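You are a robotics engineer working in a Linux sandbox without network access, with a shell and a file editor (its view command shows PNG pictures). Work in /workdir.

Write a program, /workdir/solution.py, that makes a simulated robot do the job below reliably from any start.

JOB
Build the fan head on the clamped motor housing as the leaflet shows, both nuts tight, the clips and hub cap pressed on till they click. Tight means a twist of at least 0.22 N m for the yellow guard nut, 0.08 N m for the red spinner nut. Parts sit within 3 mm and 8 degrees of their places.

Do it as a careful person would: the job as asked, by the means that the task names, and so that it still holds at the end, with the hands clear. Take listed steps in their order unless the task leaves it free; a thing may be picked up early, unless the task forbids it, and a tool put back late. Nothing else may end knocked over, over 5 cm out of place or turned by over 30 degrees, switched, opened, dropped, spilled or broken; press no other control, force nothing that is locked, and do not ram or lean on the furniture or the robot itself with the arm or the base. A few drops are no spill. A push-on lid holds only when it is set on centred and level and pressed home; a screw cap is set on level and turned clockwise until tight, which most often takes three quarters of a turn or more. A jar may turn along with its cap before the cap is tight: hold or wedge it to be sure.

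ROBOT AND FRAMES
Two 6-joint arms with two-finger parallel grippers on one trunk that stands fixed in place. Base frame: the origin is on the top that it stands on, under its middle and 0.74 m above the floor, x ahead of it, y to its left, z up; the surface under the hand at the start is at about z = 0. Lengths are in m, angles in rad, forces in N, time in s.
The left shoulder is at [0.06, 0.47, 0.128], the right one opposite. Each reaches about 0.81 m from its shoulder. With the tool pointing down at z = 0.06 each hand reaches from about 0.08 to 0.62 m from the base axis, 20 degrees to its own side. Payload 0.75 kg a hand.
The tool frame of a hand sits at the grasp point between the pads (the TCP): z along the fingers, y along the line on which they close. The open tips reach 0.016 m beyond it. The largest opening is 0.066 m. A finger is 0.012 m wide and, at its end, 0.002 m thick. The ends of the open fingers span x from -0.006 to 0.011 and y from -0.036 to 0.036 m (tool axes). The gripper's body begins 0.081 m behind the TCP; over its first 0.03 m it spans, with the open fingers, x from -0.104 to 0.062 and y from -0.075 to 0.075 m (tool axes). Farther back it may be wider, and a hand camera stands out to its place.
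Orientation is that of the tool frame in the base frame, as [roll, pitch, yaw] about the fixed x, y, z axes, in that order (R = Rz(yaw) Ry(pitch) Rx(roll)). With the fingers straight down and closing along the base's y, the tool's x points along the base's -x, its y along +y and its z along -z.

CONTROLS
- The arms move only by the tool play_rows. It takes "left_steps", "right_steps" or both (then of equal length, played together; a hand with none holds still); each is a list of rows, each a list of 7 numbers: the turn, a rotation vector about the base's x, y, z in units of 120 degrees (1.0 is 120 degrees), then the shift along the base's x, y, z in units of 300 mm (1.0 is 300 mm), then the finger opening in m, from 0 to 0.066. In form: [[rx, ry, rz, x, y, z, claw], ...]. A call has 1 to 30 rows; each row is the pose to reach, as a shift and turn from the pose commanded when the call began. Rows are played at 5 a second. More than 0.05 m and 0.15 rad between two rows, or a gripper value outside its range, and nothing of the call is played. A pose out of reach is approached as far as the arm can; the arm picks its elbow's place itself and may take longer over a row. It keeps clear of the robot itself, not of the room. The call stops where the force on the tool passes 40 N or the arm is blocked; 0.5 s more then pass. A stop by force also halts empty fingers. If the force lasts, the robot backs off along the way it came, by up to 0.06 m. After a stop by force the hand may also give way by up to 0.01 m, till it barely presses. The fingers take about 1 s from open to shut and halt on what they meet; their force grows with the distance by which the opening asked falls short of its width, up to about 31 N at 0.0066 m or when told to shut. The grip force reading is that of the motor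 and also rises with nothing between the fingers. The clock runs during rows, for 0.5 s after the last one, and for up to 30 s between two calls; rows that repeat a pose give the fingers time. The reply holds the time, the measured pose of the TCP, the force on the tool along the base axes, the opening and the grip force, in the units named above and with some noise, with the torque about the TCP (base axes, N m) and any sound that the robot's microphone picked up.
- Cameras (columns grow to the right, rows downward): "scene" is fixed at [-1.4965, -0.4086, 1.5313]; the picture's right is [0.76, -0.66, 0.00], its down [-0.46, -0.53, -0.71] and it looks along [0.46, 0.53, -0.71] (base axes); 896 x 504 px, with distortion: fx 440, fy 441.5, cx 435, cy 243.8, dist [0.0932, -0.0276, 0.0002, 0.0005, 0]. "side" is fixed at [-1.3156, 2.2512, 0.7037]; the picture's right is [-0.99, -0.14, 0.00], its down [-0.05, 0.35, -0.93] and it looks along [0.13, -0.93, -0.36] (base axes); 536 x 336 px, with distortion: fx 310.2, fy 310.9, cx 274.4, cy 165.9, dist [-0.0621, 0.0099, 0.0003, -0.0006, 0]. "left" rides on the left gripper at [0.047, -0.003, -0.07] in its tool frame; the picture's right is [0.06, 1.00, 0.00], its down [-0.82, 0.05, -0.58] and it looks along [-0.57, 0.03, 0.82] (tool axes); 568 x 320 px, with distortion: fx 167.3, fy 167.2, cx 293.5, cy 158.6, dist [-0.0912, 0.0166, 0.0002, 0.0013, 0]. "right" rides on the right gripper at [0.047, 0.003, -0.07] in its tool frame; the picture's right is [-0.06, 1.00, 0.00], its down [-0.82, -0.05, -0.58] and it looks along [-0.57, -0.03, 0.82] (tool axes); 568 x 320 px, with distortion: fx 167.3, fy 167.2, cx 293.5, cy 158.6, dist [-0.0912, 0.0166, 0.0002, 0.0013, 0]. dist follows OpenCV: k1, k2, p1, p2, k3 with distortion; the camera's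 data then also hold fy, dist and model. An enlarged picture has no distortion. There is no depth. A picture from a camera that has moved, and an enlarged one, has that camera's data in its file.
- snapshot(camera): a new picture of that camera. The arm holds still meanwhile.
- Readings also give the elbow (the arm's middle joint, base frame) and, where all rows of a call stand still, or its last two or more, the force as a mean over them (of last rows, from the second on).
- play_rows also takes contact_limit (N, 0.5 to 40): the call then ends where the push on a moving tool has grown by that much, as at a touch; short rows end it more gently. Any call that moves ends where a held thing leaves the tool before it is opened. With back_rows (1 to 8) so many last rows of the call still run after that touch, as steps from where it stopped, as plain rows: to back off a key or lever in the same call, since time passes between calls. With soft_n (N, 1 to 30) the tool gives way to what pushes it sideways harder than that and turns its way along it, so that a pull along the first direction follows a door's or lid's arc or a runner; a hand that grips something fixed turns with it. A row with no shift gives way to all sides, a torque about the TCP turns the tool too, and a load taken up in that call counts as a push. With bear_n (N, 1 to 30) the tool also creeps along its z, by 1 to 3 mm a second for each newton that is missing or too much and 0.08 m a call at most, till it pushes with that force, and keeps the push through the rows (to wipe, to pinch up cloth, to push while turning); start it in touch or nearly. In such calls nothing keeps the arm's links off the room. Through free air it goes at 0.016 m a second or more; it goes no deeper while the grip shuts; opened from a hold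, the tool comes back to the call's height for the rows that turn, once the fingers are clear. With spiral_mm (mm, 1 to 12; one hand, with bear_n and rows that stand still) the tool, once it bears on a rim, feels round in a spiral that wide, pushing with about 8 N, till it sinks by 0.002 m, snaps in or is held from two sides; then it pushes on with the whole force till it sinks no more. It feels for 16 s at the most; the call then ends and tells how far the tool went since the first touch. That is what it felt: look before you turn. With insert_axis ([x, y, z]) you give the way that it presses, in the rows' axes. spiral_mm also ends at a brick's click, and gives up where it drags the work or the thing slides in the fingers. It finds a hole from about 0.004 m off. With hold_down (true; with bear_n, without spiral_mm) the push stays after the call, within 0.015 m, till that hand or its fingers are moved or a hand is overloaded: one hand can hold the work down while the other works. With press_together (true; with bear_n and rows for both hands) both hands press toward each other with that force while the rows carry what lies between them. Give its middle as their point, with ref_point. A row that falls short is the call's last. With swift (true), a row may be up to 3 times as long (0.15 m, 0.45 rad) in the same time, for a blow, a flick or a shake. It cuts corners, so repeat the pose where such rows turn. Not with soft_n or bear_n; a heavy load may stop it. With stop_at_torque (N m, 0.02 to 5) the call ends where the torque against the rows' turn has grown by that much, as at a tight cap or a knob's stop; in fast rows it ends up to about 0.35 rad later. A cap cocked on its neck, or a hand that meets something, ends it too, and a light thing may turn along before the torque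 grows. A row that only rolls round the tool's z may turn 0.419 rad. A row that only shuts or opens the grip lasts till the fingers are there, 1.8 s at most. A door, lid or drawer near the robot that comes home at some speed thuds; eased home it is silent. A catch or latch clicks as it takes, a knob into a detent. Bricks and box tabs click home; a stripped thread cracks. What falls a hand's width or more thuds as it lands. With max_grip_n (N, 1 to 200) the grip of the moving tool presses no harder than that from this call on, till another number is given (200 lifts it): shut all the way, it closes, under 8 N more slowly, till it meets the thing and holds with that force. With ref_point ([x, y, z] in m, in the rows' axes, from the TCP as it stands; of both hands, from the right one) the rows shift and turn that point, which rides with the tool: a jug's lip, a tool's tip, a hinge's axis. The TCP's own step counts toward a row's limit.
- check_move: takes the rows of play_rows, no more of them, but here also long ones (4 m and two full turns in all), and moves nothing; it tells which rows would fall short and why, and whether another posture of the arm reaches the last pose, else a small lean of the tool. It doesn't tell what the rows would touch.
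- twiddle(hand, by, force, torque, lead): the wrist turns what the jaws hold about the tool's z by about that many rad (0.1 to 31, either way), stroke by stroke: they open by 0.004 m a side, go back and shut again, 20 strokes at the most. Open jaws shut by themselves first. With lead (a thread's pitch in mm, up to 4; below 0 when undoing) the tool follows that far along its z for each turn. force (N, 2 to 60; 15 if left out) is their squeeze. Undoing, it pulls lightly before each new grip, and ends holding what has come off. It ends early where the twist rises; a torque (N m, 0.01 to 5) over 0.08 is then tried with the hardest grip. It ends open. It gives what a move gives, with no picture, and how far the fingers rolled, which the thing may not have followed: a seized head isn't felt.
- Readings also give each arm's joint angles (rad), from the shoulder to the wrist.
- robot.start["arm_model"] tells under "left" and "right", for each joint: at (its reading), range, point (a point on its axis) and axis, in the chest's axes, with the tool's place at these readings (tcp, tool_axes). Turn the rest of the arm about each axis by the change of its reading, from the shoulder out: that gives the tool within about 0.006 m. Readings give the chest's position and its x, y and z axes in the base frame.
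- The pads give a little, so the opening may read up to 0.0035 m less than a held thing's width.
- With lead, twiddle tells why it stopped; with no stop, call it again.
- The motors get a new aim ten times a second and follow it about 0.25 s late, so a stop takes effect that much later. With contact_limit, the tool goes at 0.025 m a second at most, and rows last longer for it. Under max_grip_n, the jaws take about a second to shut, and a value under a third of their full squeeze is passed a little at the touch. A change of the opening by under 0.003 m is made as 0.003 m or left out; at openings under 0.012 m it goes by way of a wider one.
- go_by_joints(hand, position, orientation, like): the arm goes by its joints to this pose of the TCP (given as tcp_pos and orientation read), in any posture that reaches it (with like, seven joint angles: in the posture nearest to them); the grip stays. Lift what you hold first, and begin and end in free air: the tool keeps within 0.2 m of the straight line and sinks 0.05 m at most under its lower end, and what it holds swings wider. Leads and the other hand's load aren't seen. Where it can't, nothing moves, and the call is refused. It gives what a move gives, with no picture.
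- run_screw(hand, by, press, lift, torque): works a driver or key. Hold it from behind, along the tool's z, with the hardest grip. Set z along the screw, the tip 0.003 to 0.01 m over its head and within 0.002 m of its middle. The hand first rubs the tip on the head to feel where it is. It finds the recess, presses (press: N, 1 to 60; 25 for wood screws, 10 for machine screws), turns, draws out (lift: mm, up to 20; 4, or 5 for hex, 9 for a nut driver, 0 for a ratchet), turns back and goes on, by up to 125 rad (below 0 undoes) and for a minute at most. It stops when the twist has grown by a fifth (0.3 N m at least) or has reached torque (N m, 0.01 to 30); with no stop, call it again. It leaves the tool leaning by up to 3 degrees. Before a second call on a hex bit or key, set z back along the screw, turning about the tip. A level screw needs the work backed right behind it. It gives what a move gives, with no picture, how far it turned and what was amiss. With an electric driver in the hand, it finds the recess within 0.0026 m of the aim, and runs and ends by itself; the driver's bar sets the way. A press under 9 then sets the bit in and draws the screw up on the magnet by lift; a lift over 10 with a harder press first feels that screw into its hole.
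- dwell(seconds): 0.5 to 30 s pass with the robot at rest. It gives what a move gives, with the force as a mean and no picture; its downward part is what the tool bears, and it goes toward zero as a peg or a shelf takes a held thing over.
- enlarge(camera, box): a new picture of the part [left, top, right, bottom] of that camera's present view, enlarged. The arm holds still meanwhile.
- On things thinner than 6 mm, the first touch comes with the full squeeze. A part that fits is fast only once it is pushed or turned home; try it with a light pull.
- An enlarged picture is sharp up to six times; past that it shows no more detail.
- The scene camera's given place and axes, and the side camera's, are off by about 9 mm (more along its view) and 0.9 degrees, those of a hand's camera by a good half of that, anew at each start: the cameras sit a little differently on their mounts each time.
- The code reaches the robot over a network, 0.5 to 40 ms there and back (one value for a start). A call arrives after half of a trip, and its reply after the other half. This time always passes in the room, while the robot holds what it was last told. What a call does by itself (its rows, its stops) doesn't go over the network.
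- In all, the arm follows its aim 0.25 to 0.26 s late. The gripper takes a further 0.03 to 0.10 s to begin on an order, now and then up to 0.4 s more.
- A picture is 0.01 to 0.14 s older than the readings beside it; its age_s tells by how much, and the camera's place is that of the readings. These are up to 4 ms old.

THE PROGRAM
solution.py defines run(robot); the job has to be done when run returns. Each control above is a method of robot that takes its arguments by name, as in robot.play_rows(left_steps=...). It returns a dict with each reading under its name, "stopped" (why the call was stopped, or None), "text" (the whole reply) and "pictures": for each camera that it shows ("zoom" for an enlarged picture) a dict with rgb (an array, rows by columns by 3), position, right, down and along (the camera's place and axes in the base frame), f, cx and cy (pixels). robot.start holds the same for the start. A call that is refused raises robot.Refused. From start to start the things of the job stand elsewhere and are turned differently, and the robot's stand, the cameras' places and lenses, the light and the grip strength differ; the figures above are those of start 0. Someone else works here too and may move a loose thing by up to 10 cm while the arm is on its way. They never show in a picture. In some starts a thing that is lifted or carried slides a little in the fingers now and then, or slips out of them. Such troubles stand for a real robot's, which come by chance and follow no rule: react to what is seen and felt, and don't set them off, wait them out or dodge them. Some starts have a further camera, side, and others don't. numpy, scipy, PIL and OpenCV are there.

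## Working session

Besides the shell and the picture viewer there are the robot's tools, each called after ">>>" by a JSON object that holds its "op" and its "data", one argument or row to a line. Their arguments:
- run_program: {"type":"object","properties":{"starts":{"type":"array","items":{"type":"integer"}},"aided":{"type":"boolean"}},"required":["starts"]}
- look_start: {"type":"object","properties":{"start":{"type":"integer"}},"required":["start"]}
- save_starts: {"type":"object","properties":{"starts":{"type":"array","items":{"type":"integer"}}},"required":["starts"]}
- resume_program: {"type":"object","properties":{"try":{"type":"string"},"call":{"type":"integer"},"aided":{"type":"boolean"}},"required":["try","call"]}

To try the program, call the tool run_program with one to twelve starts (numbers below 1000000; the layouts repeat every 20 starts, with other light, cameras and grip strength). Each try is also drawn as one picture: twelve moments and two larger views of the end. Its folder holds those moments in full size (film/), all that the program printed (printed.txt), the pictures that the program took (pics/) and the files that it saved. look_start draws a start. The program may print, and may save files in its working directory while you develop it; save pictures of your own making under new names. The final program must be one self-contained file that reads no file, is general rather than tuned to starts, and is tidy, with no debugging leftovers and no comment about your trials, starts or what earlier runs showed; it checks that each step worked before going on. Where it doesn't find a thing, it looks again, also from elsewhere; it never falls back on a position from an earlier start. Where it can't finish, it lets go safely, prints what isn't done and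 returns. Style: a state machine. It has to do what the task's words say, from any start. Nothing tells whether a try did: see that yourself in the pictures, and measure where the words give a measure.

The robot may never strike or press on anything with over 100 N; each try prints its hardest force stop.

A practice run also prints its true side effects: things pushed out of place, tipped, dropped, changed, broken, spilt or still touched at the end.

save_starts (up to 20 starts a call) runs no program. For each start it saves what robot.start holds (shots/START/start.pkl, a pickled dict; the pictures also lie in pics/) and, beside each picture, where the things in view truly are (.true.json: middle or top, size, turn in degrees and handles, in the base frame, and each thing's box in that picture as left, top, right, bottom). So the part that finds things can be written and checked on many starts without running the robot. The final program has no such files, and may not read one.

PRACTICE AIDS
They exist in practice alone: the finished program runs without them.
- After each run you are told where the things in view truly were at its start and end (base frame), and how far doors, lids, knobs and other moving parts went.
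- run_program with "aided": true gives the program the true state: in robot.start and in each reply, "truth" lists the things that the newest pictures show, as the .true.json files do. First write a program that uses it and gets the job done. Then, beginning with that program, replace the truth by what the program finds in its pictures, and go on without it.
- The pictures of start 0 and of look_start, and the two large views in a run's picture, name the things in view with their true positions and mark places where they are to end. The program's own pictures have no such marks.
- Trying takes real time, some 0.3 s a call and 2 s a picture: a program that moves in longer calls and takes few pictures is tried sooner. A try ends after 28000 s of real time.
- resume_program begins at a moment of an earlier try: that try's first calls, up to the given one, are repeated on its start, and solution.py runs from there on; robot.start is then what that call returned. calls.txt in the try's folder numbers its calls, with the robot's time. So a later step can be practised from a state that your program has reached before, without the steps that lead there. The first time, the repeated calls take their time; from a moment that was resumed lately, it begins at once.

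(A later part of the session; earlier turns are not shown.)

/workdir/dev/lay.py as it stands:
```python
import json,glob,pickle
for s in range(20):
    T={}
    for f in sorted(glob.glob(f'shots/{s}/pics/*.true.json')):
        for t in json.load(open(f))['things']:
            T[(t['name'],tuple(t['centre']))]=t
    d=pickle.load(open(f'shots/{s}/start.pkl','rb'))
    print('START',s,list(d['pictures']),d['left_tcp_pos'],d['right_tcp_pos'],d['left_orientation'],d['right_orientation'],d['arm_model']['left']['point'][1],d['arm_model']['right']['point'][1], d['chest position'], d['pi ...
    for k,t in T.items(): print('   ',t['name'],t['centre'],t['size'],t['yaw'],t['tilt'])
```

```bash
cd /workdir; cat dev/xlib.py dev/off.py dev/e5.py dev/grid.py
```

```text
import numpy as np, cv2, pickle, time
from scipy.spatial.transform import Rotation as Rot
np.set_printoptions(precision=4,suppress=True,linewidth=160)
def Rdown(yaw=0.,pitch=0.,roll=0.):
    return Rot.from_euler('z',yaw).as_matrix()@Rot.from_euler('y',pitch).as_matrix()@Rot.from_euler('x',roll).as_matrix()@np.diag([-1.,1,-1])
def log(*a): print(*a,file=open('log.txt','a'))
class Arm:
    def __init__(s,robot,name):
        s.r=robot;s.n=name;s.upd(robot.start);s.cp=s.p.copy();s.cR=s.R.copy();s.g=0.066
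    def upd(s,r):
        if s.n+'_tcp_pos' in r:
            s.p=np.array(r[s.n+'_tcp_pos']);s.R=Rot.from_euler('xyz',r[s.n+'_orientation']).as_matrix();s.last=r
            s.q=np.array(r[s.n+'_joint angles']);s.F=np.array(r[s.n+'_contact_force']);s.w=r[s.n+'_grip_width']
    def rows(s,dp,dr,g,n=None,hold=0,**kw):
        if n is None: n=max(1,int(np.ceil(max(np.linalg.norm(dp)/0.04,np.linalg.norm(dr)/0.13))))
        rows=[list(np.r_[dr*i/n/(2*np.pi/3),dp*i/n/0.3,g]) for i in range(1,n+1)]
        rows+=[rows[-1]]*hold
        r=s.r.play_rows(**{s.n+'_steps':rows},**kw);s.upd(r);s.g=g
        s.cp=s.cp+dp;s.cR=Rot.from_rotvec(dr).as_matrix()@s.cR
        if r['stopped']: print('STOP',r['stopped']);s.cp=s.p.copy();s.cR=s.R.copy()
        return r
    def go(s,p,R=None,g=None,**kw):
        R=s.cR if R is None else R
        dp=np.array(p)-s.cp;dr=Rot.from_matrix(R@s.cR.T).as_rotvec()
        r=s.rows(dp,dr,s.g if g is None else g,**kw)
        log(s.n,'go',np.array(p),'err',(s.p-s.cp)*1000,np.degrees(Rot.from_matrix(s.R@s.cR.T).as_rotvec()),'F',s.F,'t',r['time'])
        return r
    def snap(s,tag):
        r=s.r.snapshot(camera=s.n);return keep(tag,r,s.n,s)
    def zoom(s,tag,box):
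        r=s.r.enlarge(camera=s.n,box=[float(b) for b in box]);return keep(tag,r,'zoom',s)
    def zoomat(s,tag,P,z=6):
        c=s.p+s.R@np.array([0.047,-0.003 if s.n=='left' else 0.003,-0.07])
        p=s.r.start['pictures'][s.n];R0=Rot.from_euler('xyz',s.r.start[s.n+'_orientation']).as_matrix()
        C=s.R@R0.T@np.array([p['right'],p['down'],p['along']]).T
        x=C.T@(np.array(P)-c)
        uv=cv2.projectPoints(x[None],np.zeros(3),np.zeros(3),np.array([[p['f'],0,p['cx']],[0,p['fy'],p['cy']],[0,0,1]]),p['dist'])[0].ravel()
        H,W=p['rgb'].shape[:2];w=W/z/2;h=H/z/2
        u=np.clip(uv[0],w,W-w);v=np.clip(uv[1],h,H-h)
        return s.zoom(tag,[u-w,v-h,u+w,v+h])
def keep(tag,r,k,arm=None):
    p=r['pictures'][k];cv2.imwrite(tag+'.png',p['rgb'][:,:,::-1])
    pickle.dump(dict(pic=p,truth=r.get('truth'),p=None if arm is None else arm.p,R=None if arm is None else arm.R,q=None if arm is None else arm.q,w=None if arm is None else arm.w),open(tag+'.pkl','wb'))
    return p
J=[0,1,3,4,5,6]
class Kin:
    def __init__(s,m,chest=np.array([0,0,0.128])):
        s.at=np.array(m['at'])[J];s.pt=np.array(m['point'])[J]+chest;s.ax=np.array(m['axis'])[J];s.ax/=np.linalg.norm(s.ax,axis=1)[:,None]
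        s.tcp=np.array(m['tcp'])+chest;s.R=Rot.from_matrix(np.array(m['tool_axes']).T).as_matrix();s.rng=np.array(m['range'])[J]
def reach_ok(name,p,R,m=0.585):
    w=np.array(p)-0.2*R[:,2];sh=np.array([0.06,0.47 if name=='left' else -0.47,0.128])
    return 0.25<np.linalg.norm(w-sh)<m
import sys,pickle,glob;sys.path.insert(0,'/workdir/src')
for _f in sorted(glob.glob('/workdir/src/[a-e]_*.py')): exec(compile(open(_f).read(),_f,'exec'),globals())
np.set_printoptions(precision=2,suppress=True,linewidth=170)
class OArm:
    def __init__(s,st,side,off=None):
        s.side=side;s.chain=Chain(st,side);s.mount=inverse(tool_reading(st,side))@camera_pose(st['pictures'][side]);s.x=np.zeros(12) if off is None else np.array(off,float)
    def cam(s,q): return nudged(s.chain.forward(q+s.x[:6])[0]@s.mount,s.x[6:12])
def loadv(f,arm):
    d=pickle.load(open(f+'.pkl','rb'));q=arm.chain.solve(camera_pose(d['pic'])@inverse(arm.mount),d['q'][JOINTS])
    v=View(d['pic'],arm,q);v.name=f.split('/')[-1];v.truth=d['truth'];v.w=d['w'];return v
def rect(v,cam,O,U,V,ur,vr,res,grid=0.01):
    us=np.arange(ur[0],ur[1],res);vs=np.arange(vr[1],vr[0],-res)
    X=np.array(O)+us[None,:,None]*np.array(U)+vs[:,None,None]*np.array(V)
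    px=v.project(apply(inverse(cam),X));a=v.sample(px);a[~v.inside(px)]=0;a=np.ascontiguousarray(a.astype(np.uint8)[:,:,::-1]);b=a.copy()
    for u in np.arange(np.ceil(ur[0]/grid),ur[1]/grid):
        x=int(round((u*grid-ur[0])/res));cv2.line(b,(x,0),(x,len(vs)),(0,255,0),1);cv2.putText(a,'%d'%round(u*grid*1e3),(x+1,10),0,0.35,(0,255,255))
    for u in np.arange(np.ceil(vr[0]/grid),vr[1]/grid):
        y=int(round((vr[1]-u*grid)/res));cv2.line(b,(0,y),(len(us),y),(0,255,0),1);cv2.putText(a,'%d'%round(u*grid*1e3),(0,y-1),0,0.35,(0,255,255))
    return cv2.addWeighted(a,0.75,b,0.25,0)
def show(ims,cols,out='/workdir/dev/a.png'):
    h=max(a.shape[0] for a in ims);w=max(a.shape[1] for a in ims);n=(len(ims)+cols-1)//cols
    G=np.zeros((n*h,cols*w,3),np.uint8)
    for i,a in enumerate(ims):G[i//cols*h:i//cols*h+a.shape[0],i%cols*w:i%cols*w+a.shape[1]]=a
    cv2.imwrite(out,G)

def overlay(sg,sc=1,hiders=(),frame=None,crop=False):
    v=sg.view;a=cv2.resize(v.rgb.clip(0,255).astype(np.uint8)[:,:,::-1],None,fx=sc,fy=sc,interpolation=cv2.INTER_CUBIC)
    if hasattr(sg,'edges'):
        e=sg.edges;P=v.project(apply(sg.frame,e.points))
        for p,g in zip(P,sg.good):cv2.circle(a,tuple(int(round(x*16)) for x in (p+.5)*sc-.5),16,(0,255,0) if g else (255,0,255),-1,cv2.LINE_AA,4)
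        if crop:
            lo=np.maximum((P.min(0)-15)*sc,0).astype(int);hi=((P.max(0)+15)*sc).astype(int);a=a[lo[1]:hi[1],lo[0]:hi[0]]
    a=np.ascontiguousarray(a[::-1,::-1]);cv2.putText(a,'%s %.2f %d %.2f'%(getattr(v,'name',''),sg.share,sg.count,sg.scatter),(3,14),0,0.45,(0,255,255),1)
    return a
def dark_hider(v):
    m=cv2.dilate(cv2.morphologyEx((cv2.GaussianBlur(v.rgb,(0,0),1).max(2)<38).astype(np.uint8),cv2.MORPH_OPEN,np.ones((11,11))),np.ones((7,7))).astype(np.float32)
    return lambda s: v.sample(v.project(s)[None],m)[0]>0.5
def run(robot):
    L=Arm(robot,'left');R=Arm(robot,'right')
    pickle.dump(robot.start,open('start.pkl','wb'))
    T={t['name']:np.array(t['centre']) for t in robot.start['truth']}
    L.go([0.35,0.40,0.22]);R.go([0.36,-0.33,0.2],Rdown(.4))
    for A,p in((R,[0.33,-0.33,0.05]),(L,[0.33,0.42,0.05])):
        A.go(p,Rdown(0))
        for g in(0.066,0.045,0.025,0.012,0.0):
            A.go(p,g=g,hold=3);A.snap(f'{A.n[0]}_f{int(g*1000):02d}w');A.zoom(f'{A.n[0]}_f{int(g*1000):02d}z',[200,100,390,207])
        A.go([p[0],p[1],.2],g=.066)
    plan=[(R,'white front guard','fg',[(0,-.04,.17,1.6),(-.5,-.03,.14,1.5),(-1.,.0,.12,1.5),(-1.,.10,.07,1.5),(-1.5,.05,.1,1.5),(-1.5,.13,.04,2),(-1.8,.02,.07,2)]),
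      (R,'fan motor','mo',[(0.,0.02,.10,5),(0.3,.05,.09,4),(-.3,.04,.10,4),(-.7,.05,.09,4),(-1.1,.05,.09,4),(-1.1,.10,.04,4),(-.2,.07,.04,3)]),
      (L,'fan motor','ml',[(0.,0.05,.09,4),(0.5,.05,.09,4),(.9,.07,.05,3)])]
    for A,n,tag,V in plan:
        if A is L and R.cp[1]>-0.2: R.go([R.cp[0],R.cp[1],0.2]);R.go([0.36,-0.33,0.2],Rdown(.4))
        P=T[n];sh=np.array([.06,.47 if A is L else -.47]);az=np.arctan2(*(P[:2]-sh)[::-1])
        for i,(a,d,z,zm) in enumerate(V):
            y=az+a;p=np.array([P[0]-d*np.cos(y),P[1]-d*np.sin(y),z+0.016])
            if not reach_ok(A.n,p,Rdown(y),0.6) or A is R and np.hypot(*(p[:2]-sh))<0.25: print('skip',tag,i);continue
            h=max(z+.016,0.13)
            if A.cp[2]<h:A.go([A.cp[0],A.cp[1],h])
            A.go([p[0],p[1],h],Rdown(y));A.go(p,hold=2)
            A.snap(f'{A.n[0]}_{tag}x{i}w');A.zoomat(f'{A.n[0]}_{tag}x{i}z',P,zm)
import sys,cv2,numpy as np
# usage: grid.py out cols scale [rot] files...
out=sys.argv[1];cols=int(sys.argv[2]);sc=float(sys.argv[3]);fs=sys.argv[4:]
rot=False
if fs[0]=='rot':rot=True;fs=fs[1:]
ims=[]
for f in fs:
    a=cv2.imread(f)
    if rot:a=cv2.rotate(a,cv2.ROTATE_180)
    a=cv2.resize(a,None,fx=sc,fy=sc,interpolation=cv2.INTER_CUBIC if sc>1 else cv2.INTER_AREA)
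    cv2.putText(a,f.split('/')[-1][:-4],(3,14),0,0.5,(0,255,255),1);ims.append(a)
h=max(a.shape[0] for a in ims);w=max(a.shape[1] for a in ims)
n=(len(ims)+cols-1)//cols
G=np.zeros((n*h,cols*w,3),np.uint8)
for i,a in enumerate(ims):G[i//cols*h:i//cols*h+a.shape[0],i%cols*w:i%cols*w+a.shape[1]]=a
cv2.imwrite(out,G)
```

```bash
cd /workdir; cat dev/ba.py dev/ba2.py; python3 dev/lay.py | head -80; ls runs/007_start4 runs/006_start4 | head -150 | tr '\n' ' '
```

```text
from off import *
import os,time
SH={'ho':Housing(),'rg':RearGuard(),'yn':GuardNut(),'ro':Rotor(),'fg':FrontGuard(),'cl':Clip(),'rn':SpinnerNut(),'hc':HubCap(),'mo':Motor()}
BYNAME={s.name:s for s in SH.values()}
class Var:
    def __init__(s,x,sig,name=''): s.x=np.array(x,float);s.x0=s.x.copy();s.sig=np.broadcast_to(np.array(sig,float),s.x.shape).copy();s.name=name
class Obj:
    def __init__(s,shape,xyyaw,sig,z=0): s.shape=shape;s.v=Var(xyyaw,sig,shape.name);s.z=z
    def T(s): return level_pose(s.v.x[0],s.v.x[1],s.z,s.v.x[2])
ARMSIG=[.03,.02,.02,.08,.03,.08]+[.005]*3+[.01]*3
def extra(arm,q,v=None):
    return np.zeros((6,0))
class BA:
    def __init__(s,free,extra=extra,esig=[],noise=(.0004,.002)):
        s.views=[];s.arms={};s.objs={};s.extra=extra;s.esig=list(esig);s.noise=noise
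        s.geo={(k,a):Var([getattr(SH[k],a)],.002,k+'.'+a) for k,l in free.items() for a in l.split()}
    def add_run(s,run,start,pat='*',init={},housing=None,skip=()):
        st=pickle.load(open(run+'/start.pkl','rb'))
        for side in('left','right'):
            if (start,side) not in s.arms:
                A=OArm(st,side);A.v=Var(np.zeros(12+len(s.esig)),ARMSIG+s.esig,f'{start}{side}');s.arms[start,side]=A
                if side in init:A.v.x[:len(init[side])]=init[side]
        O=s.objs.setdefault(start,{});stops={}
        if 'ho' not in O:O['ho']=Obj(SH['ho'],housing,[.01,.01,.03])
        for f in sorted(glob.glob(f'{run}/[lr]{pat}.pkl')):
            n=os.path.basename(f)[:-4]
            if n=='log' or n[0] in skip:continue
            A=s.arms[start,'left' if n[0]=='l' else 'right'];v=loadv(f[:-4],A);v.start=start;v.hid=[dark_hider(v)]
            v.v=stops.setdefault(n[:-1],Var(np.zeros(6),[s.noise[0]]*3+[s.noise[1]]*3,n));s.views.append(v);v.sg=[]
            for t in (v.truth or []):
                k=(t['name'],tuple(t['centre']))
                if t['name'] in BYNAME and k not in O:
                    sh=BYNAME[t['name']];a=np.radians(t['yaw']);c=np.array(t['centre']);sg=[.0003,.0003,.005]
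                    if sh is SH['ro']:c=c+turn(UP*a)@[-.0085,.006,0];sg=[.003,.003,.005]
                    O[k]=Obj(sh,[c[0],c[1],a],sg);O[k].c=t['centre']
    def q(s,v):
        if not hasattr(v,'E'):v.E=s.extra(v.arm,v.angles,v)
        return v.angles+v.arm.v.x[:6]+v.E@v.arm.v.x[12:]
    def cam(s,v):
        x=v.arm.v.x;return nudged(nudged(v.arm.chain.forward(s.q(v))[0]@v.arm.mount,x[6:12]),v.v.x)
    def match(s,S,kinds=None,minshare=.45,sel=lambda v:True):
        n=0
        for v in s.views:
            v.sg=[];C=s.cam(v)
            if not sel(v):continue
            O=s.objs[v.start]
            for o in O.values():
                if kinds and o.shape not in [SH[k] for k in kinds]:continue
                F=inverse(C)@o.T();p=apply(F,[0,0,.02])
                if p[2]<.03 or np.hypot(*p[:2])>2*p[2] or length(p)>.35 or o.shape.size*v.focal[0]/length(p)<12 or not v.inside(v.project(p),0):continue
                if o.shape.size>.05 and o.shape.size*v.focal[0]/length(p)<50:continue
                hid=v.hid+[(lambda sp,G=inverse(u.T())@C,u=u:hidden_by(u.shape.solids,G[:3,3],apply(G,sp))) for u in O.values() if u is not o and u.shape.solids]
                sg=Sighting(v,o.shape,F,np.diag(S)**2,hid);sg.obj=o
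                if sg.share>minshare and sg.count>15:
                    e=sg.edges;off,found=e.locate(v,4);sg.use=found&(np.abs(off)<4);sg.u=e.pixels+off[:,None]*e.normals;v.sg.append(sg);n+=1
        return n
    def pts(s,sg,F):
        o=Outline(sg.eye);sg.shape.draw(o);return o.arrays()[0][sg.edges.index]
    def solve(s,its=3,c=1.0):
        V=[a.v for a in s.arms.values()]+[o.v for O in s.objs.values() for o in O.values()]+list(s.geo.values())+list({id(v.v):v.v for v in s.views if v.sg}.values())
        n=0
        for x in V:x.i=np.arange(n,n+len(x.x));n+=len(x.x)
        for it in range(its):
            H=np.zeros((n,n));g=np.zeros(n);allr=[]
            for x in V:H[x.i,x.i]+=1/x.sig**2;g[x.i]+=(x.x0-x.x)/x.sig**2
            for v in s.views:
                if not v.sg:continue
                C=s.cam(v);T,Jc,_=v.arm.chain.forward(s.q(v));Rt=np.kron(np.eye(2),T[:3,:3].T)
                Jq=carry_step(inverse(C)@T)@Rt@Jc;JA=np.c_[Jq,np.eye(6),Jq@v.E,np.eye(6)]
                for sg in v.sg:
                    F=inverse(C)@sg.obj.T();sg.eye=inverse(F)[:3,3];X=s.pts(sg,F);N=sg.edges.normals
                    f=lambda F,X:np.sum(v.project(apply(F,X))*N,1);f0=f(F,X);r=np.sum(sg.u*N,1)-f0
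                    Jo=np.stack([(f(nudged(F,e*1e-4),X)-f0)/1e-4 for e in np.eye(6)],1)
                    Ro=sg.obj.T()[:3,:3];B=np.zeros((6,3));B[:3,:2]=Ro.T[:,:2];B[5,2]=sg.shape.period is not None
                    Js=[-Jo@carry_step(inverse(F))@JA,Jo@B];I=[v.arm.v.i,v.v.i,sg.obj.v.i]
                    for (k,a),x in s.geo.items():
                        if SH[k] is sg.shape:
                            setattr(SH[k],a,x.x[0]+1e-5);Js.append(((f(F,s.pts(sg,F))-f0)/1e-5)[:,None]);setattr(SH[k],a,x.x[0]);I.append(x.i)
                    Jm=np.hstack(Js);I=np.concatenate(I);w=sg.use/(1+(r/c)**2)**2/.8**2*min(1,60/len(r))
                    H[np.ix_(I,I)]+=(Jm.T*w)@Jm;g[I]+=(Jm.T*w)@r;allr.append(r[sg.use]);sg.r=r
            d=np.linalg.solve(H,g)
            for x in V:x.x+=d[x.i]
            for (k,a),x in s.geo.items():setattr(SH[k],a,x.x[0])
        s.V=V;s.H=H;s.g=g-H@d;s.sd=np.sqrt(np.diag(np.linalg.inv(H)));r=np.abs(np.concatenate(allr))
        P=np.array([v.v.x for v in s.views if v.sg])
        print('res med %.2f p90 %.2f'%(np.median(r),np.percentile(r,90)),'view noise',P.std(0)*1e3)
    def report(s):
        for k,a in s.arms.items():print(k,a.v.x*1e3)
        print(' '.join('%s=%.2f(%.2f)'%(x.name,x.x[0]*1e3,s.sd[x.i[0]]*1e3) for x in s.geo.values()))
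FREE={'ho':'board_x board_y board_z radius shoulder bore top','rg':'plate_z hole rim_in rim_out rim_z tab_end tab_half tab_z','fg':'rim_out rim_z rim_low eye_ring eye_out eye_in eye_z boss top','mo':'collar collar_top body_top','yn':'radius bore top bevel','ro':'hub bore top bevel','rn':'radius bevel','cl':'radius bevel','hc':'radius bevel badge_in badge_out badge_z'}
def setup(**kw):
    B=BA(FREE,**kw)
    def ini(j,r,p,st,side):
        m=OArm(pickle.load(open(st,'rb')),side).mount[:3,:3].T;return np.r_[np.array(j)*1e-3,m@np.array(p)*1e-3,m@np.radians(r)]
    s4='/workdir/runs/006_start4/start.pkl'
    B.add_run('/workdir/runs/006_start4',4,init={'left':ini([-29.3,-1.25,-5.5,85.6,0,-86],[-.42,-.6,.81],[1.33,-1.47,.06],s4,'left')},housing=[.312,.029,0])
    B.add_run('/workdir/runs/005_start4',4,skip='r')
    B.add_run('/workdir/runs/005_start1',1,init={'left':ini([23.29,11.55,-11.94,-73.3,8.6,-21.65],[-.37,.57,.11],[1.31,-1.11,-6.62],s4,'left'),'right':ini([-21.5,-9.72,3.7,83.04,-20.1,-29.65],[-.52,-.31,-.42],[-7.29,-2.23,7.05],s4,'right')},housing=[.32,-.022,0])
    return B
if __name__=='__main__':
    B=setup()
    print(B.match([.006,.006,.004,.03,.03,.03],['cl','rn','hc','yn','ho','rg'],.5));B.solve(5,4);B.report()
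    for S in (.003,.002,.001,.0007):
        print(B.match([S]*3+[S*5]*3));B.solve(3,2);B.solve(2,1)
    B.report()
    for st,O in B.objs.items():
        for o in O.values():print(st,o.shape.name,o.v.x*1e3,(o.v.x-o.v.x0)*1e3)
    pickle.dump(({k:a.v.x for k,a in B.arms.items()},{k:x.x[0] for k,x in B.geo.items()},{st:{k:o.v.x for k,o in O.items()} for st,O in B.objs.items()}),open('ba1.pkl','wb'))
    ims=[overlay(sg) for v in B.views if v.name in 'l_hl0z l_hl2z r_ho1z l_rg0z l_rg2z r_fg2z l_yn1z l_ro2z r_cl0z r_rn1z r_hc1z r_mo2z'.split() for sg in sorted(v.sg,key=lambda s:-s.count)[:1]]
    show(ims,3)

def restore(B,f):
    a,g,o=pickle.load(open(f,'rb'))
    for k,x in a.items():B.arms[k].v.x[:12]=x[:12]
    for k,x in g.items():
        if k in B.geo:B.geo[k].x[0]=x;setattr(SH[k[0]],k[1],x)
    for st,O in o.items():
        for k,x in O.items():B.objs[st][k].v.x[:]=x
from ba import *
import re
B=setup(noise=(.003,.01));restore(B,'ba1.pkl')
B.match([.001]*3+[.005]*3);B.solve(3,1.5);B.match([.0005]*3+[.003]*3,minshare=.55);B.solve(4,.8);B.report()
# export the linear problem: data-only information about view poses, objects and geometry
H=B.H.copy();g=B.g.copy();stops={}
for v in B.views:
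    if v.sg:stops.setdefault(id(v.v),v)
for v in stops.values():
    x=v.v;H[x.i,x.i]-=1/x.sig**2;g[x.i]-=(x.x0-x.x)/x.sig**2
rest=np.concatenate([o.v.i for O in B.objs.values() for o in O.values()]+[x.i for x in B.geo.values()])
vi=np.concatenate([v.v.i for v in stops.values()]);I=np.r_[vi,rest]
def forces(f):
    out={'l':[],'r':[]}
    for l in open(f):
        m=re.match(r'(\w)\w+ go \[(.*?)\] err \[(.*?)\] \[(.*?)\] F \[(.*?)\]',l)
        if m:out[m[1]].append([np.array(m[i].split(),float) for i in(2,3,4,5)])
    return out
LG=[forces(f) for f in('../runs/005_start1/printed.txt','../runs/005_start4/printed.txt','../runs/006_start4/log.txt')]
S=[]
for v in stops.values():
    T=v.arm.chain.forward(v.angles)[0];L=LG[0] if v.start==1 else LG[2] if '_' in v.name else LG[1]
    e=min(L[v.name[0]],key=lambda e:length(e[0]+e[1]*1e-3-T[:3,3]))
    S.append(dict(name=v.name,key=(v.start,v.arm.side),q=v.angles,cam=B.cam(v),F=e[3],err=np.r_[e[1]*1e-3,np.radians(e[2])]))
pickle.dump(dict(H=H[np.ix_(I,I)],g=g[I],S=S,arms={k:(a.chain.__dict__,a.mount,a.v.x) for k,a in B.arms.items()},geo=[(x.name,x.x[0]) for x in B.geo.values()]),open('lin.pkl','wb'))
pickle.dump(({k:a.v.x for k,a in B.arms.items()},{k:x.x[0] for k,x in B.geo.items()},{st:{k:o.v.x for k,o in O.items()} for st,O in B.objs.items()}),open('ba2.pkl','wb'))
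START 0 ['scene', 'right', 'left', 'side'] [0.3377, 0.1077, 0.2471] [0.3029, -0.1837, 0.249] [3.133, -0.009, -3.142] [-3.137, -0.007, -3.14] [0.06, 0.47, 0.0] [0.06, -0.47, 0.0] [-0.0001, 0.0, 0.128] 167.3 (320, 568, 3)
    fan motor [0.172, 0.04, 0.039] [0.028, 0.022, 0.077] -120.0 0
    grey rear guard [0.197, 0.201, 0.022] [0.194, 0.194, 0.044] -83.0 0
    teal rotor [0.411, 0.19, 0.01] [0.142, 0.143, 0.02] -17.0 0
    white front guard [0.16, -0.195, 0.026] [0.194, 0.194, 0.051] -71.0 0
    yellow guard nut [0.415, 0.37, 0.007] [0.053, 0.053, 0.013] -16.0 0
    red spinner nut [0.337, -0.046, 0.008] [0.025, 0.025, 0.015] 29.0 0
    teal hub cap [0.432, -0.279, 0.007] [0.043, 0.043, 0.014] 96.0 0
    blue guard clip [0.391, -0.005, 0.007] [0.015, 0.015, 0.014] -27.0 0
    blue guard clip [0.453, -0.337, 0.007] [0.015, 0.015, 0.014] -107.0 0
    blue guard clip [0.349, -0.168, 0.007] [0.015, 0.015, 0.014] -59.0 0
    blue guard clip [0.432, -0.156, 0.007] [0.015, 0.015, 0.014] -179.0 0
    leaflet [0.584, -0.14, 0.133] [0.42, 0.193, 0.265] -90.0 0
START 1 ['scene', 'right', 'left', 'side'] [0.2837, 0.0619, 0.291] [0.3317, -0.2553, 0.2489] [3.13, -0.007, 3.14] [-3.133, -0.007, -3.14] [0.06, 0.47, 0.0] [0.06, -0.47, 0.0] [-0.0, 0.0001, 0.1279] 167.3 (320, 568, 3)
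    fan motor [0.221, -0.032, 0.039] [0.028, 0.022, 0.077] 127.0 0
    grey rear guard [0.24, 0.143, 0.022] [0.194, 0.194, 0.044] -76.0 0
    teal rotor [0.569, 0.231, 0.01] [0.142, 0.143, 0.02] -126.0 0
    white front guard [0.359, -0.245, 0.026] [0.194, 0.194, 0.051] -91.0 0
    yellow guard nut [0.181, 0.32, 0.007] [0.053, 0.053, 0.013] -59.0 0
    red spinner nut [0.401, -0.033, 0.008] [0.025, 0.025, 0.015] -134.0 0
    teal hub cap [0.205, -0.397, 0.007] [0.043, 0.043, 0.014] -150.0 0
    blue guard clip [0.216, -0.16, 0.007] [0.015, 0.015, 0.014] 131.0 0
    blue guard clip [0.453, -0.113, 0.007] [0.015, 0.015, 0.014] 19.0 0
    blue guard clip [0.495, -0.226, 0.007] [0.015, 0.015, 0.014] -46.0 0
    blue guard clip [0.336, -0.436, 0.007] [0.015, 0.015, 0.014] -74.0 0
    leaflet [0.634, -0.14, 0.133] [0.42, 0.193, 0.265] -90.0 0
START 2 ['scene', 'right', 'left', 'side'] [0.2867, 0.0493, 0.2914] [0.3388, -0.246, 0.2699] [3.138, -0.002, -3.141] [-3.135, -0.007, 3.141] [0.06, 0.47, 0.0] [0.06, -0.47, 0.0] [0.0002, -0.0001, 0.1281] 167.3 (320, 568, 3)
    fan motor [0.288, 0.03, 0.039] [0.028, 0.022, 0.077] -92.0 0
    grey rear guard [0.325, 0.212, 0.022] [0.194, 0.194, 0.044] -80.0 0
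    teal rotor [0.568, 0.205, 0.01] [0.142, 0.143, 0.02] -68.0 0
    white front guard [0.24, -0.183, 0.026] [0.194, 0.194, 0.051] -105.0 0
    yellow guard nut [0.383, 0.406, 0.007] [0.053, 0.053, 0.013] 177.0 0
    red spinner nut [0.475, 0.024, 0.008] [0.025, 0.025, 0.015] 63.0 0
    teal hub cap [0.249, -0.384, 0.007] [0.043, 0.043, 0.014] 146.0 0
    blue guard clip [0.27, 0.071, 0.007] [0.015, 0.015, 0.014] 153.0 0
    blue guard clip [0.375, -0.337, 0.007] [0.015, 0.015, 0.014] -163.0 0
    blue guard clip [0.441, -0.107, 0.007] [0.015, 0.015, 0.014] 149.0 0
    blue guard clip [0.37, -0.442, 0.007] [0.015, 0.015, 0.014] 129.0 0
    leaflet [0.631, -0.196, 0.133] [0.42, 0.193, 0.265] -88.0 0
START 3 ['scene', 'right', 'left', 'side'] [0.3537, 0.2231, 0.249] [0.2777, -0.0847, 0.2741] [3.136, -0.009, 3.14] [-3.131, -0.005, -3.142] [0.06, 0.47, 0.0] [0.06, -0.47, 0.0] [-0.0001, -0.0001, 0.128] 167.3 (320, 568, 3)
    fan motor [0.353, 0.388, 0.039] [0.028, 0.022, 0.077] 150.0 0
    grey rear guard [0.198, 0.183, 0.022] [0.194, 0.194, 0.044] -85.0 0
    teal rotor [0.416, 0.208, 0.01] [0.142, 0.143, 0.02] -64.0 0
    white front guard [0.213, -0.157, 0.026] [0.194, 0.194, 0.051] 158.0 0
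    yellow guard nut [0.507, 0.358, 0.007] [0.053, 0.053, 0.013] 177.0 0
    red spinner nut [0.489, 0.03, 0.008] [0.025, 0.025, 0.015] -97.0 0
    teal hub cap [0.424, -0.381, 0.007] [0.043, 0.043, 0.014] 108.0 0
    blue guard clip [0.41, -0.084, 0.007] [0.015, 0.015, 0.014] 87.0 0
    blue guard clip [0.392, -0.161, 0.007] [0.015, 0.015, 0.014] 151.0 0
    blue guard clip [0.218, 0.048, 0.007] [0.015, 0.015, 0.014] -102.0 0
    blue guard clip [0.456, -0.129, 0.007] [0.015, 0.015, 0.014] -9.0 0
    leaflet [0.634, -0.09, 0.133] [0.42, 0.193, 0.265] -90.0 0
START 4 ['scene', 'right', 'left', 'side'] [0.3395, 0.1017, 0.247] [0.3105, -0.1711, 0.2827] [3.131, -0.009, 3.14] [-3.133, -0.005, 3.141] [0.06, 0.47, 0.0] [0.06, -0.47, 0.0] [-0.0001, -0.0001, 0.128] 167.3 (320, 568, 3)
    fan motor [0.462, -0.025, 0.039] [0.028, 0.022, 0.077] 42.0 0
    grey rear guard [0.214, 0.227, 0.022] [0.194, 0.194, 0.044] -33.0 0
    teal rotor [0.541, 0.232, 0.01] [0.142, 0.143, 0.02] 170.0 0
    white front guard [0.218, -0.223, 0.026] [0.194, 0.194, 0.051] -162.0 0
    yellow guard nut [0.436, 0.392, 0.007] [0.053, 0.053, 0.013] -71.0 0
    red spinner nut [0.448, -0.292, 0.008] [0.025, 0.025, 0.015] 6.0 0
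    teal hub cap [0.489, -0.399, 0.007] [0.043, 0.043, 0.014] 29.0 0
    blue guard clip [0.298, -0.055, 0.007] [0.015, 0.015, 0.014] 24.0 0
    blue guard clip [0.416, 0.08, 0.007] [0.015, 0.015, 0.014] -32.0 0
    blue guard clip [0.36, -0.385, 0.007] [0.015, 0.015, 0.014] -150.0 0
    leaflet [0.634, -0.09, 0.133] [0.42, 0.193, 0.265] -90.0 0
START 5 ['scene', 'right', 'left', 'side'] [0.3071, 0.1768, 0.2487] [0.3406, -0.0959, 0.2468] [3.133, -0.007, 3.14] [-3.131, -0.009, -3.139] [0.06, 0.47, 0.0] [0.06, -0.47, 0.0] [-0.0, -0.0001, 0.128] 167.3 (320, 568, 3)
    fan motor [0.38, 0.286, 0.039] [0.028, 0.022, 0.077] -108.0 0
    grey rear guard [0.206, 0.245, 0.022] [0.194, 0.194, 0.044] -71.0 0
    teal rotor [0.535, 0.348, 0.01] [0.142, 0.143, 0.02] -6.0 0
    white front guard [0.329, -0.136, 0.026] [0.194, 0.194, 0.051] -79.0 0
    yellow guard nut [0.4, 0.183, 0.007] [0.053, 0.053, 0.013] -46.0 0
    red spinner nut [0.381, 0.023, 0.008] [0.025, 0.025, 0.015] -96.0 0
    teal hub cap [0.419, -0.382, 0.007] [0.043, 0.043, 0.014] 97.0 0
    blue guard clip [0.341, 0.042, 0.007] [0.015, 0.015, 0.014] 23.0 0
    blue guard clip [0.403, -0.322, 0.007] [0.015, 0.015, 0.014] -4.0 0
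    leaflet [0.58, -0.06, 0.133] [0.42, 0.193, 0.265] -89.0 0
START 6 ['scene', 'right', 'left', 'side'] [0.3041, 0.1814, 0.2484] [0.3351, -0.1149, 0.2477] [3.133, -0.007, 3.14] [-3.131, -0.007, -3.142] [0.06, 0.47, 0.0] [0.06, -0.47, 0.0] [0.0, 0.0001, 0.128] 167.3 (320, 568, 3)
    fan motor [0.388, 0.262, 0.039] [0.028, 0.022, 0.077] 109.0 0
    grey rear guard [0.178, 0.159, 0.022] [0.194, 0.194, 0.044] 0.0 0
    teal rotor [0.522, 0.259, 0.01] [0.142, 0.143, 0.02] -150.0 0
    white front guard [0.253, -0.174, 0.026] [0.194, 0.194, 0.051] 68.0 0
runs/006_start4: calls.txt film film.png l_hl0w.pkl l_hl0w.png l_hl0z.pkl l_hl0z.png l_hl1w.pkl l_hl1w.png l_hl1z.pkl l_hl1z.png l_hl2w.pkl l_hl2w.png l_hl2z.pkl l_hl2z.png l_hl3w.pkl l_hl3w.png l_hl3z.pkl l_hl3z.png l_rg0w.pkl l_rg0w.png l_rg0z.pkl l_rg0z.png l_rg1w.pkl l_rg1w.png l_rg1z.pkl l_rg1z.png l_rg2w.pkl l_rg2w.png l_rg2z.pkl l_rg2z.png l_rg3w.pkl l_rg3w.png l_rg3z.pkl l_rg3z.png l_ro0w.pkl l_ro0w.png l_ro0z.pkl l_ro0z.png l_ro1w.pkl l_ro1w.png l_ro1z.pkl l_ro1z.png l_ro2w.pkl l_ro2w.png l_ro2z.pkl l_ro2z.png l_ro3w.pkl l_ro3w.png l_ro3z.pkl l_ro3z.png l_yn0w.pkl l_yn0w.png l_yn0z.pkl l_yn0z.png l_yn1w.pkl l_yn1w.png l_yn1z.pkl l_yn1z.png l_yn2w.pkl l_yn2w.png l_yn2z.pkl l_yn2z.png log.txt pics printed.txt r_cl0w.pkl r_cl0w.png r_cl0z.pkl r_cl0z.png r_cl1w.pkl r_cl1w.png r_cl1z.pkl r_cl1z.png r_cl2w.pkl r_cl2w.png r_cl2z.pkl r_cl2z.png r_fg2w.pkl r_fg2w.png r_fg2z.pkl r_fg2z.png r_hc0w.pkl r_hc0w.png r_hc0z.pkl r_hc0z.png r_hc1w.pkl r_hc1w.png r_hc1z.pkl r_hc1z.png r_hc2w.pkl r_hc2w.png r_hc2z.pkl r_hc2z.png r_ho1w.pkl r_ho1w.png r_ho1z.pkl r_ho1z.png r_ho2w.pkl r_ho2w.png r_ho2z.pkl r_ho2z.png r_ho3w.pkl r_ho3w.png r_ho3z.pkl r_ho3z.png r_ho5w.pkl r_ho5w.png r_ho5z.pkl r_ho5z.png r_mo1w.pkl r_mo1w.png r_mo1z.pkl r_mo1z.png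 r_mo2w.pkl r_mo2w.png r_mo2z.pkl r_mo2z.png r_mo3w.pkl r_mo3w.png r_mo3z.pkl r_mo3z.png r_rn0w.pkl r_rn0w.png r_rn0z.pkl r_rn0z.png r_rn1w.pkl r_rn1w.png r_rn1z.pkl r_rn1z.png r_rn2w.pkl r_rn2w.png r_rn2z.pkl r_rn2z.png solution.py start.pkl  runs/007_start4: calls.txt film film.png l_f00w.pkl l_f00w.png l_f00z.pkl l_f00z.png l_f12w.pkl l_f12w.png l_f12z.pkl l_f12z.png Traceback (most recent call last):
  File "/workdir/dev/lay.py", line 9, in <module>
    for k,t in T.items(): print('   ',t['name'],t['centre'],t['size'],t['yaw'],t['tilt'])
                          ~~~~~^^^^^^^^^^^^^^^^^^^^^^^^^^^^^^^^^^^^^^^^^^^^^^^^^^^^^^^^^^
BrokenPipeError: [Errno 32] Broken pipe
```

View /workdir/start0/pics/000_scene.png

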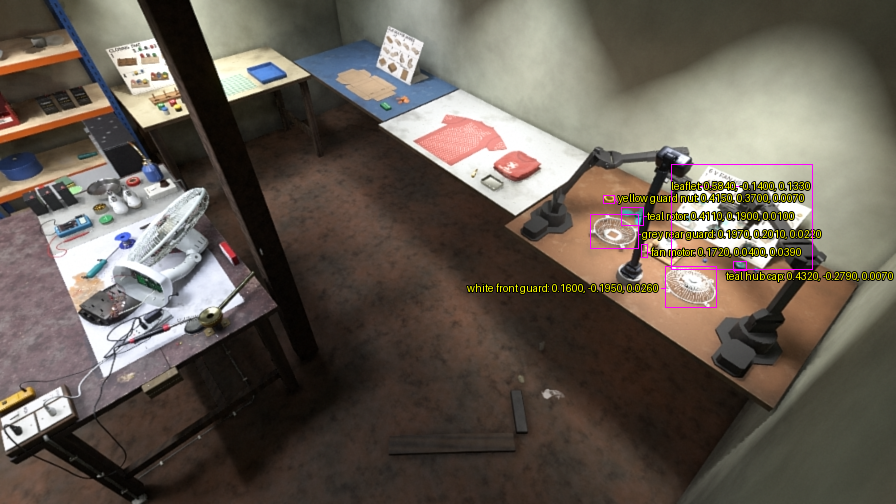

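```bash
cd /workdir; R=runs/006_start4; python3 dev/grid.py dev/a.png 3 1 rot $R/l_hl0w.png $R/l_hl0z.png $R/l_hl2z.png $R/l_rg0w.png $R/l_rg0z.png $R/l_rg2z.png $R/l_yn1z.png $R/l_ro2z.png $R/r_cl0z.png $R/r_rn1z.png $R/r_hc1z.png $R/r_mo2z.png; R=runs/007_start4;  python3 dev/grid.py dev/b.png 3 1 rot $R/r_f66w.png $R/r_f66z.png $R/r_f25w.png $R/r_f25z.png $R/l_f12z.png $R/l_f00z.png $R/r_fgx0z.png $R/r_fgx3z.png $R/r_fgx5z.png $R/r_mox1z.png $R/r_mox5z.png $R/r_mox6z.png
```

```text
(no output)
```

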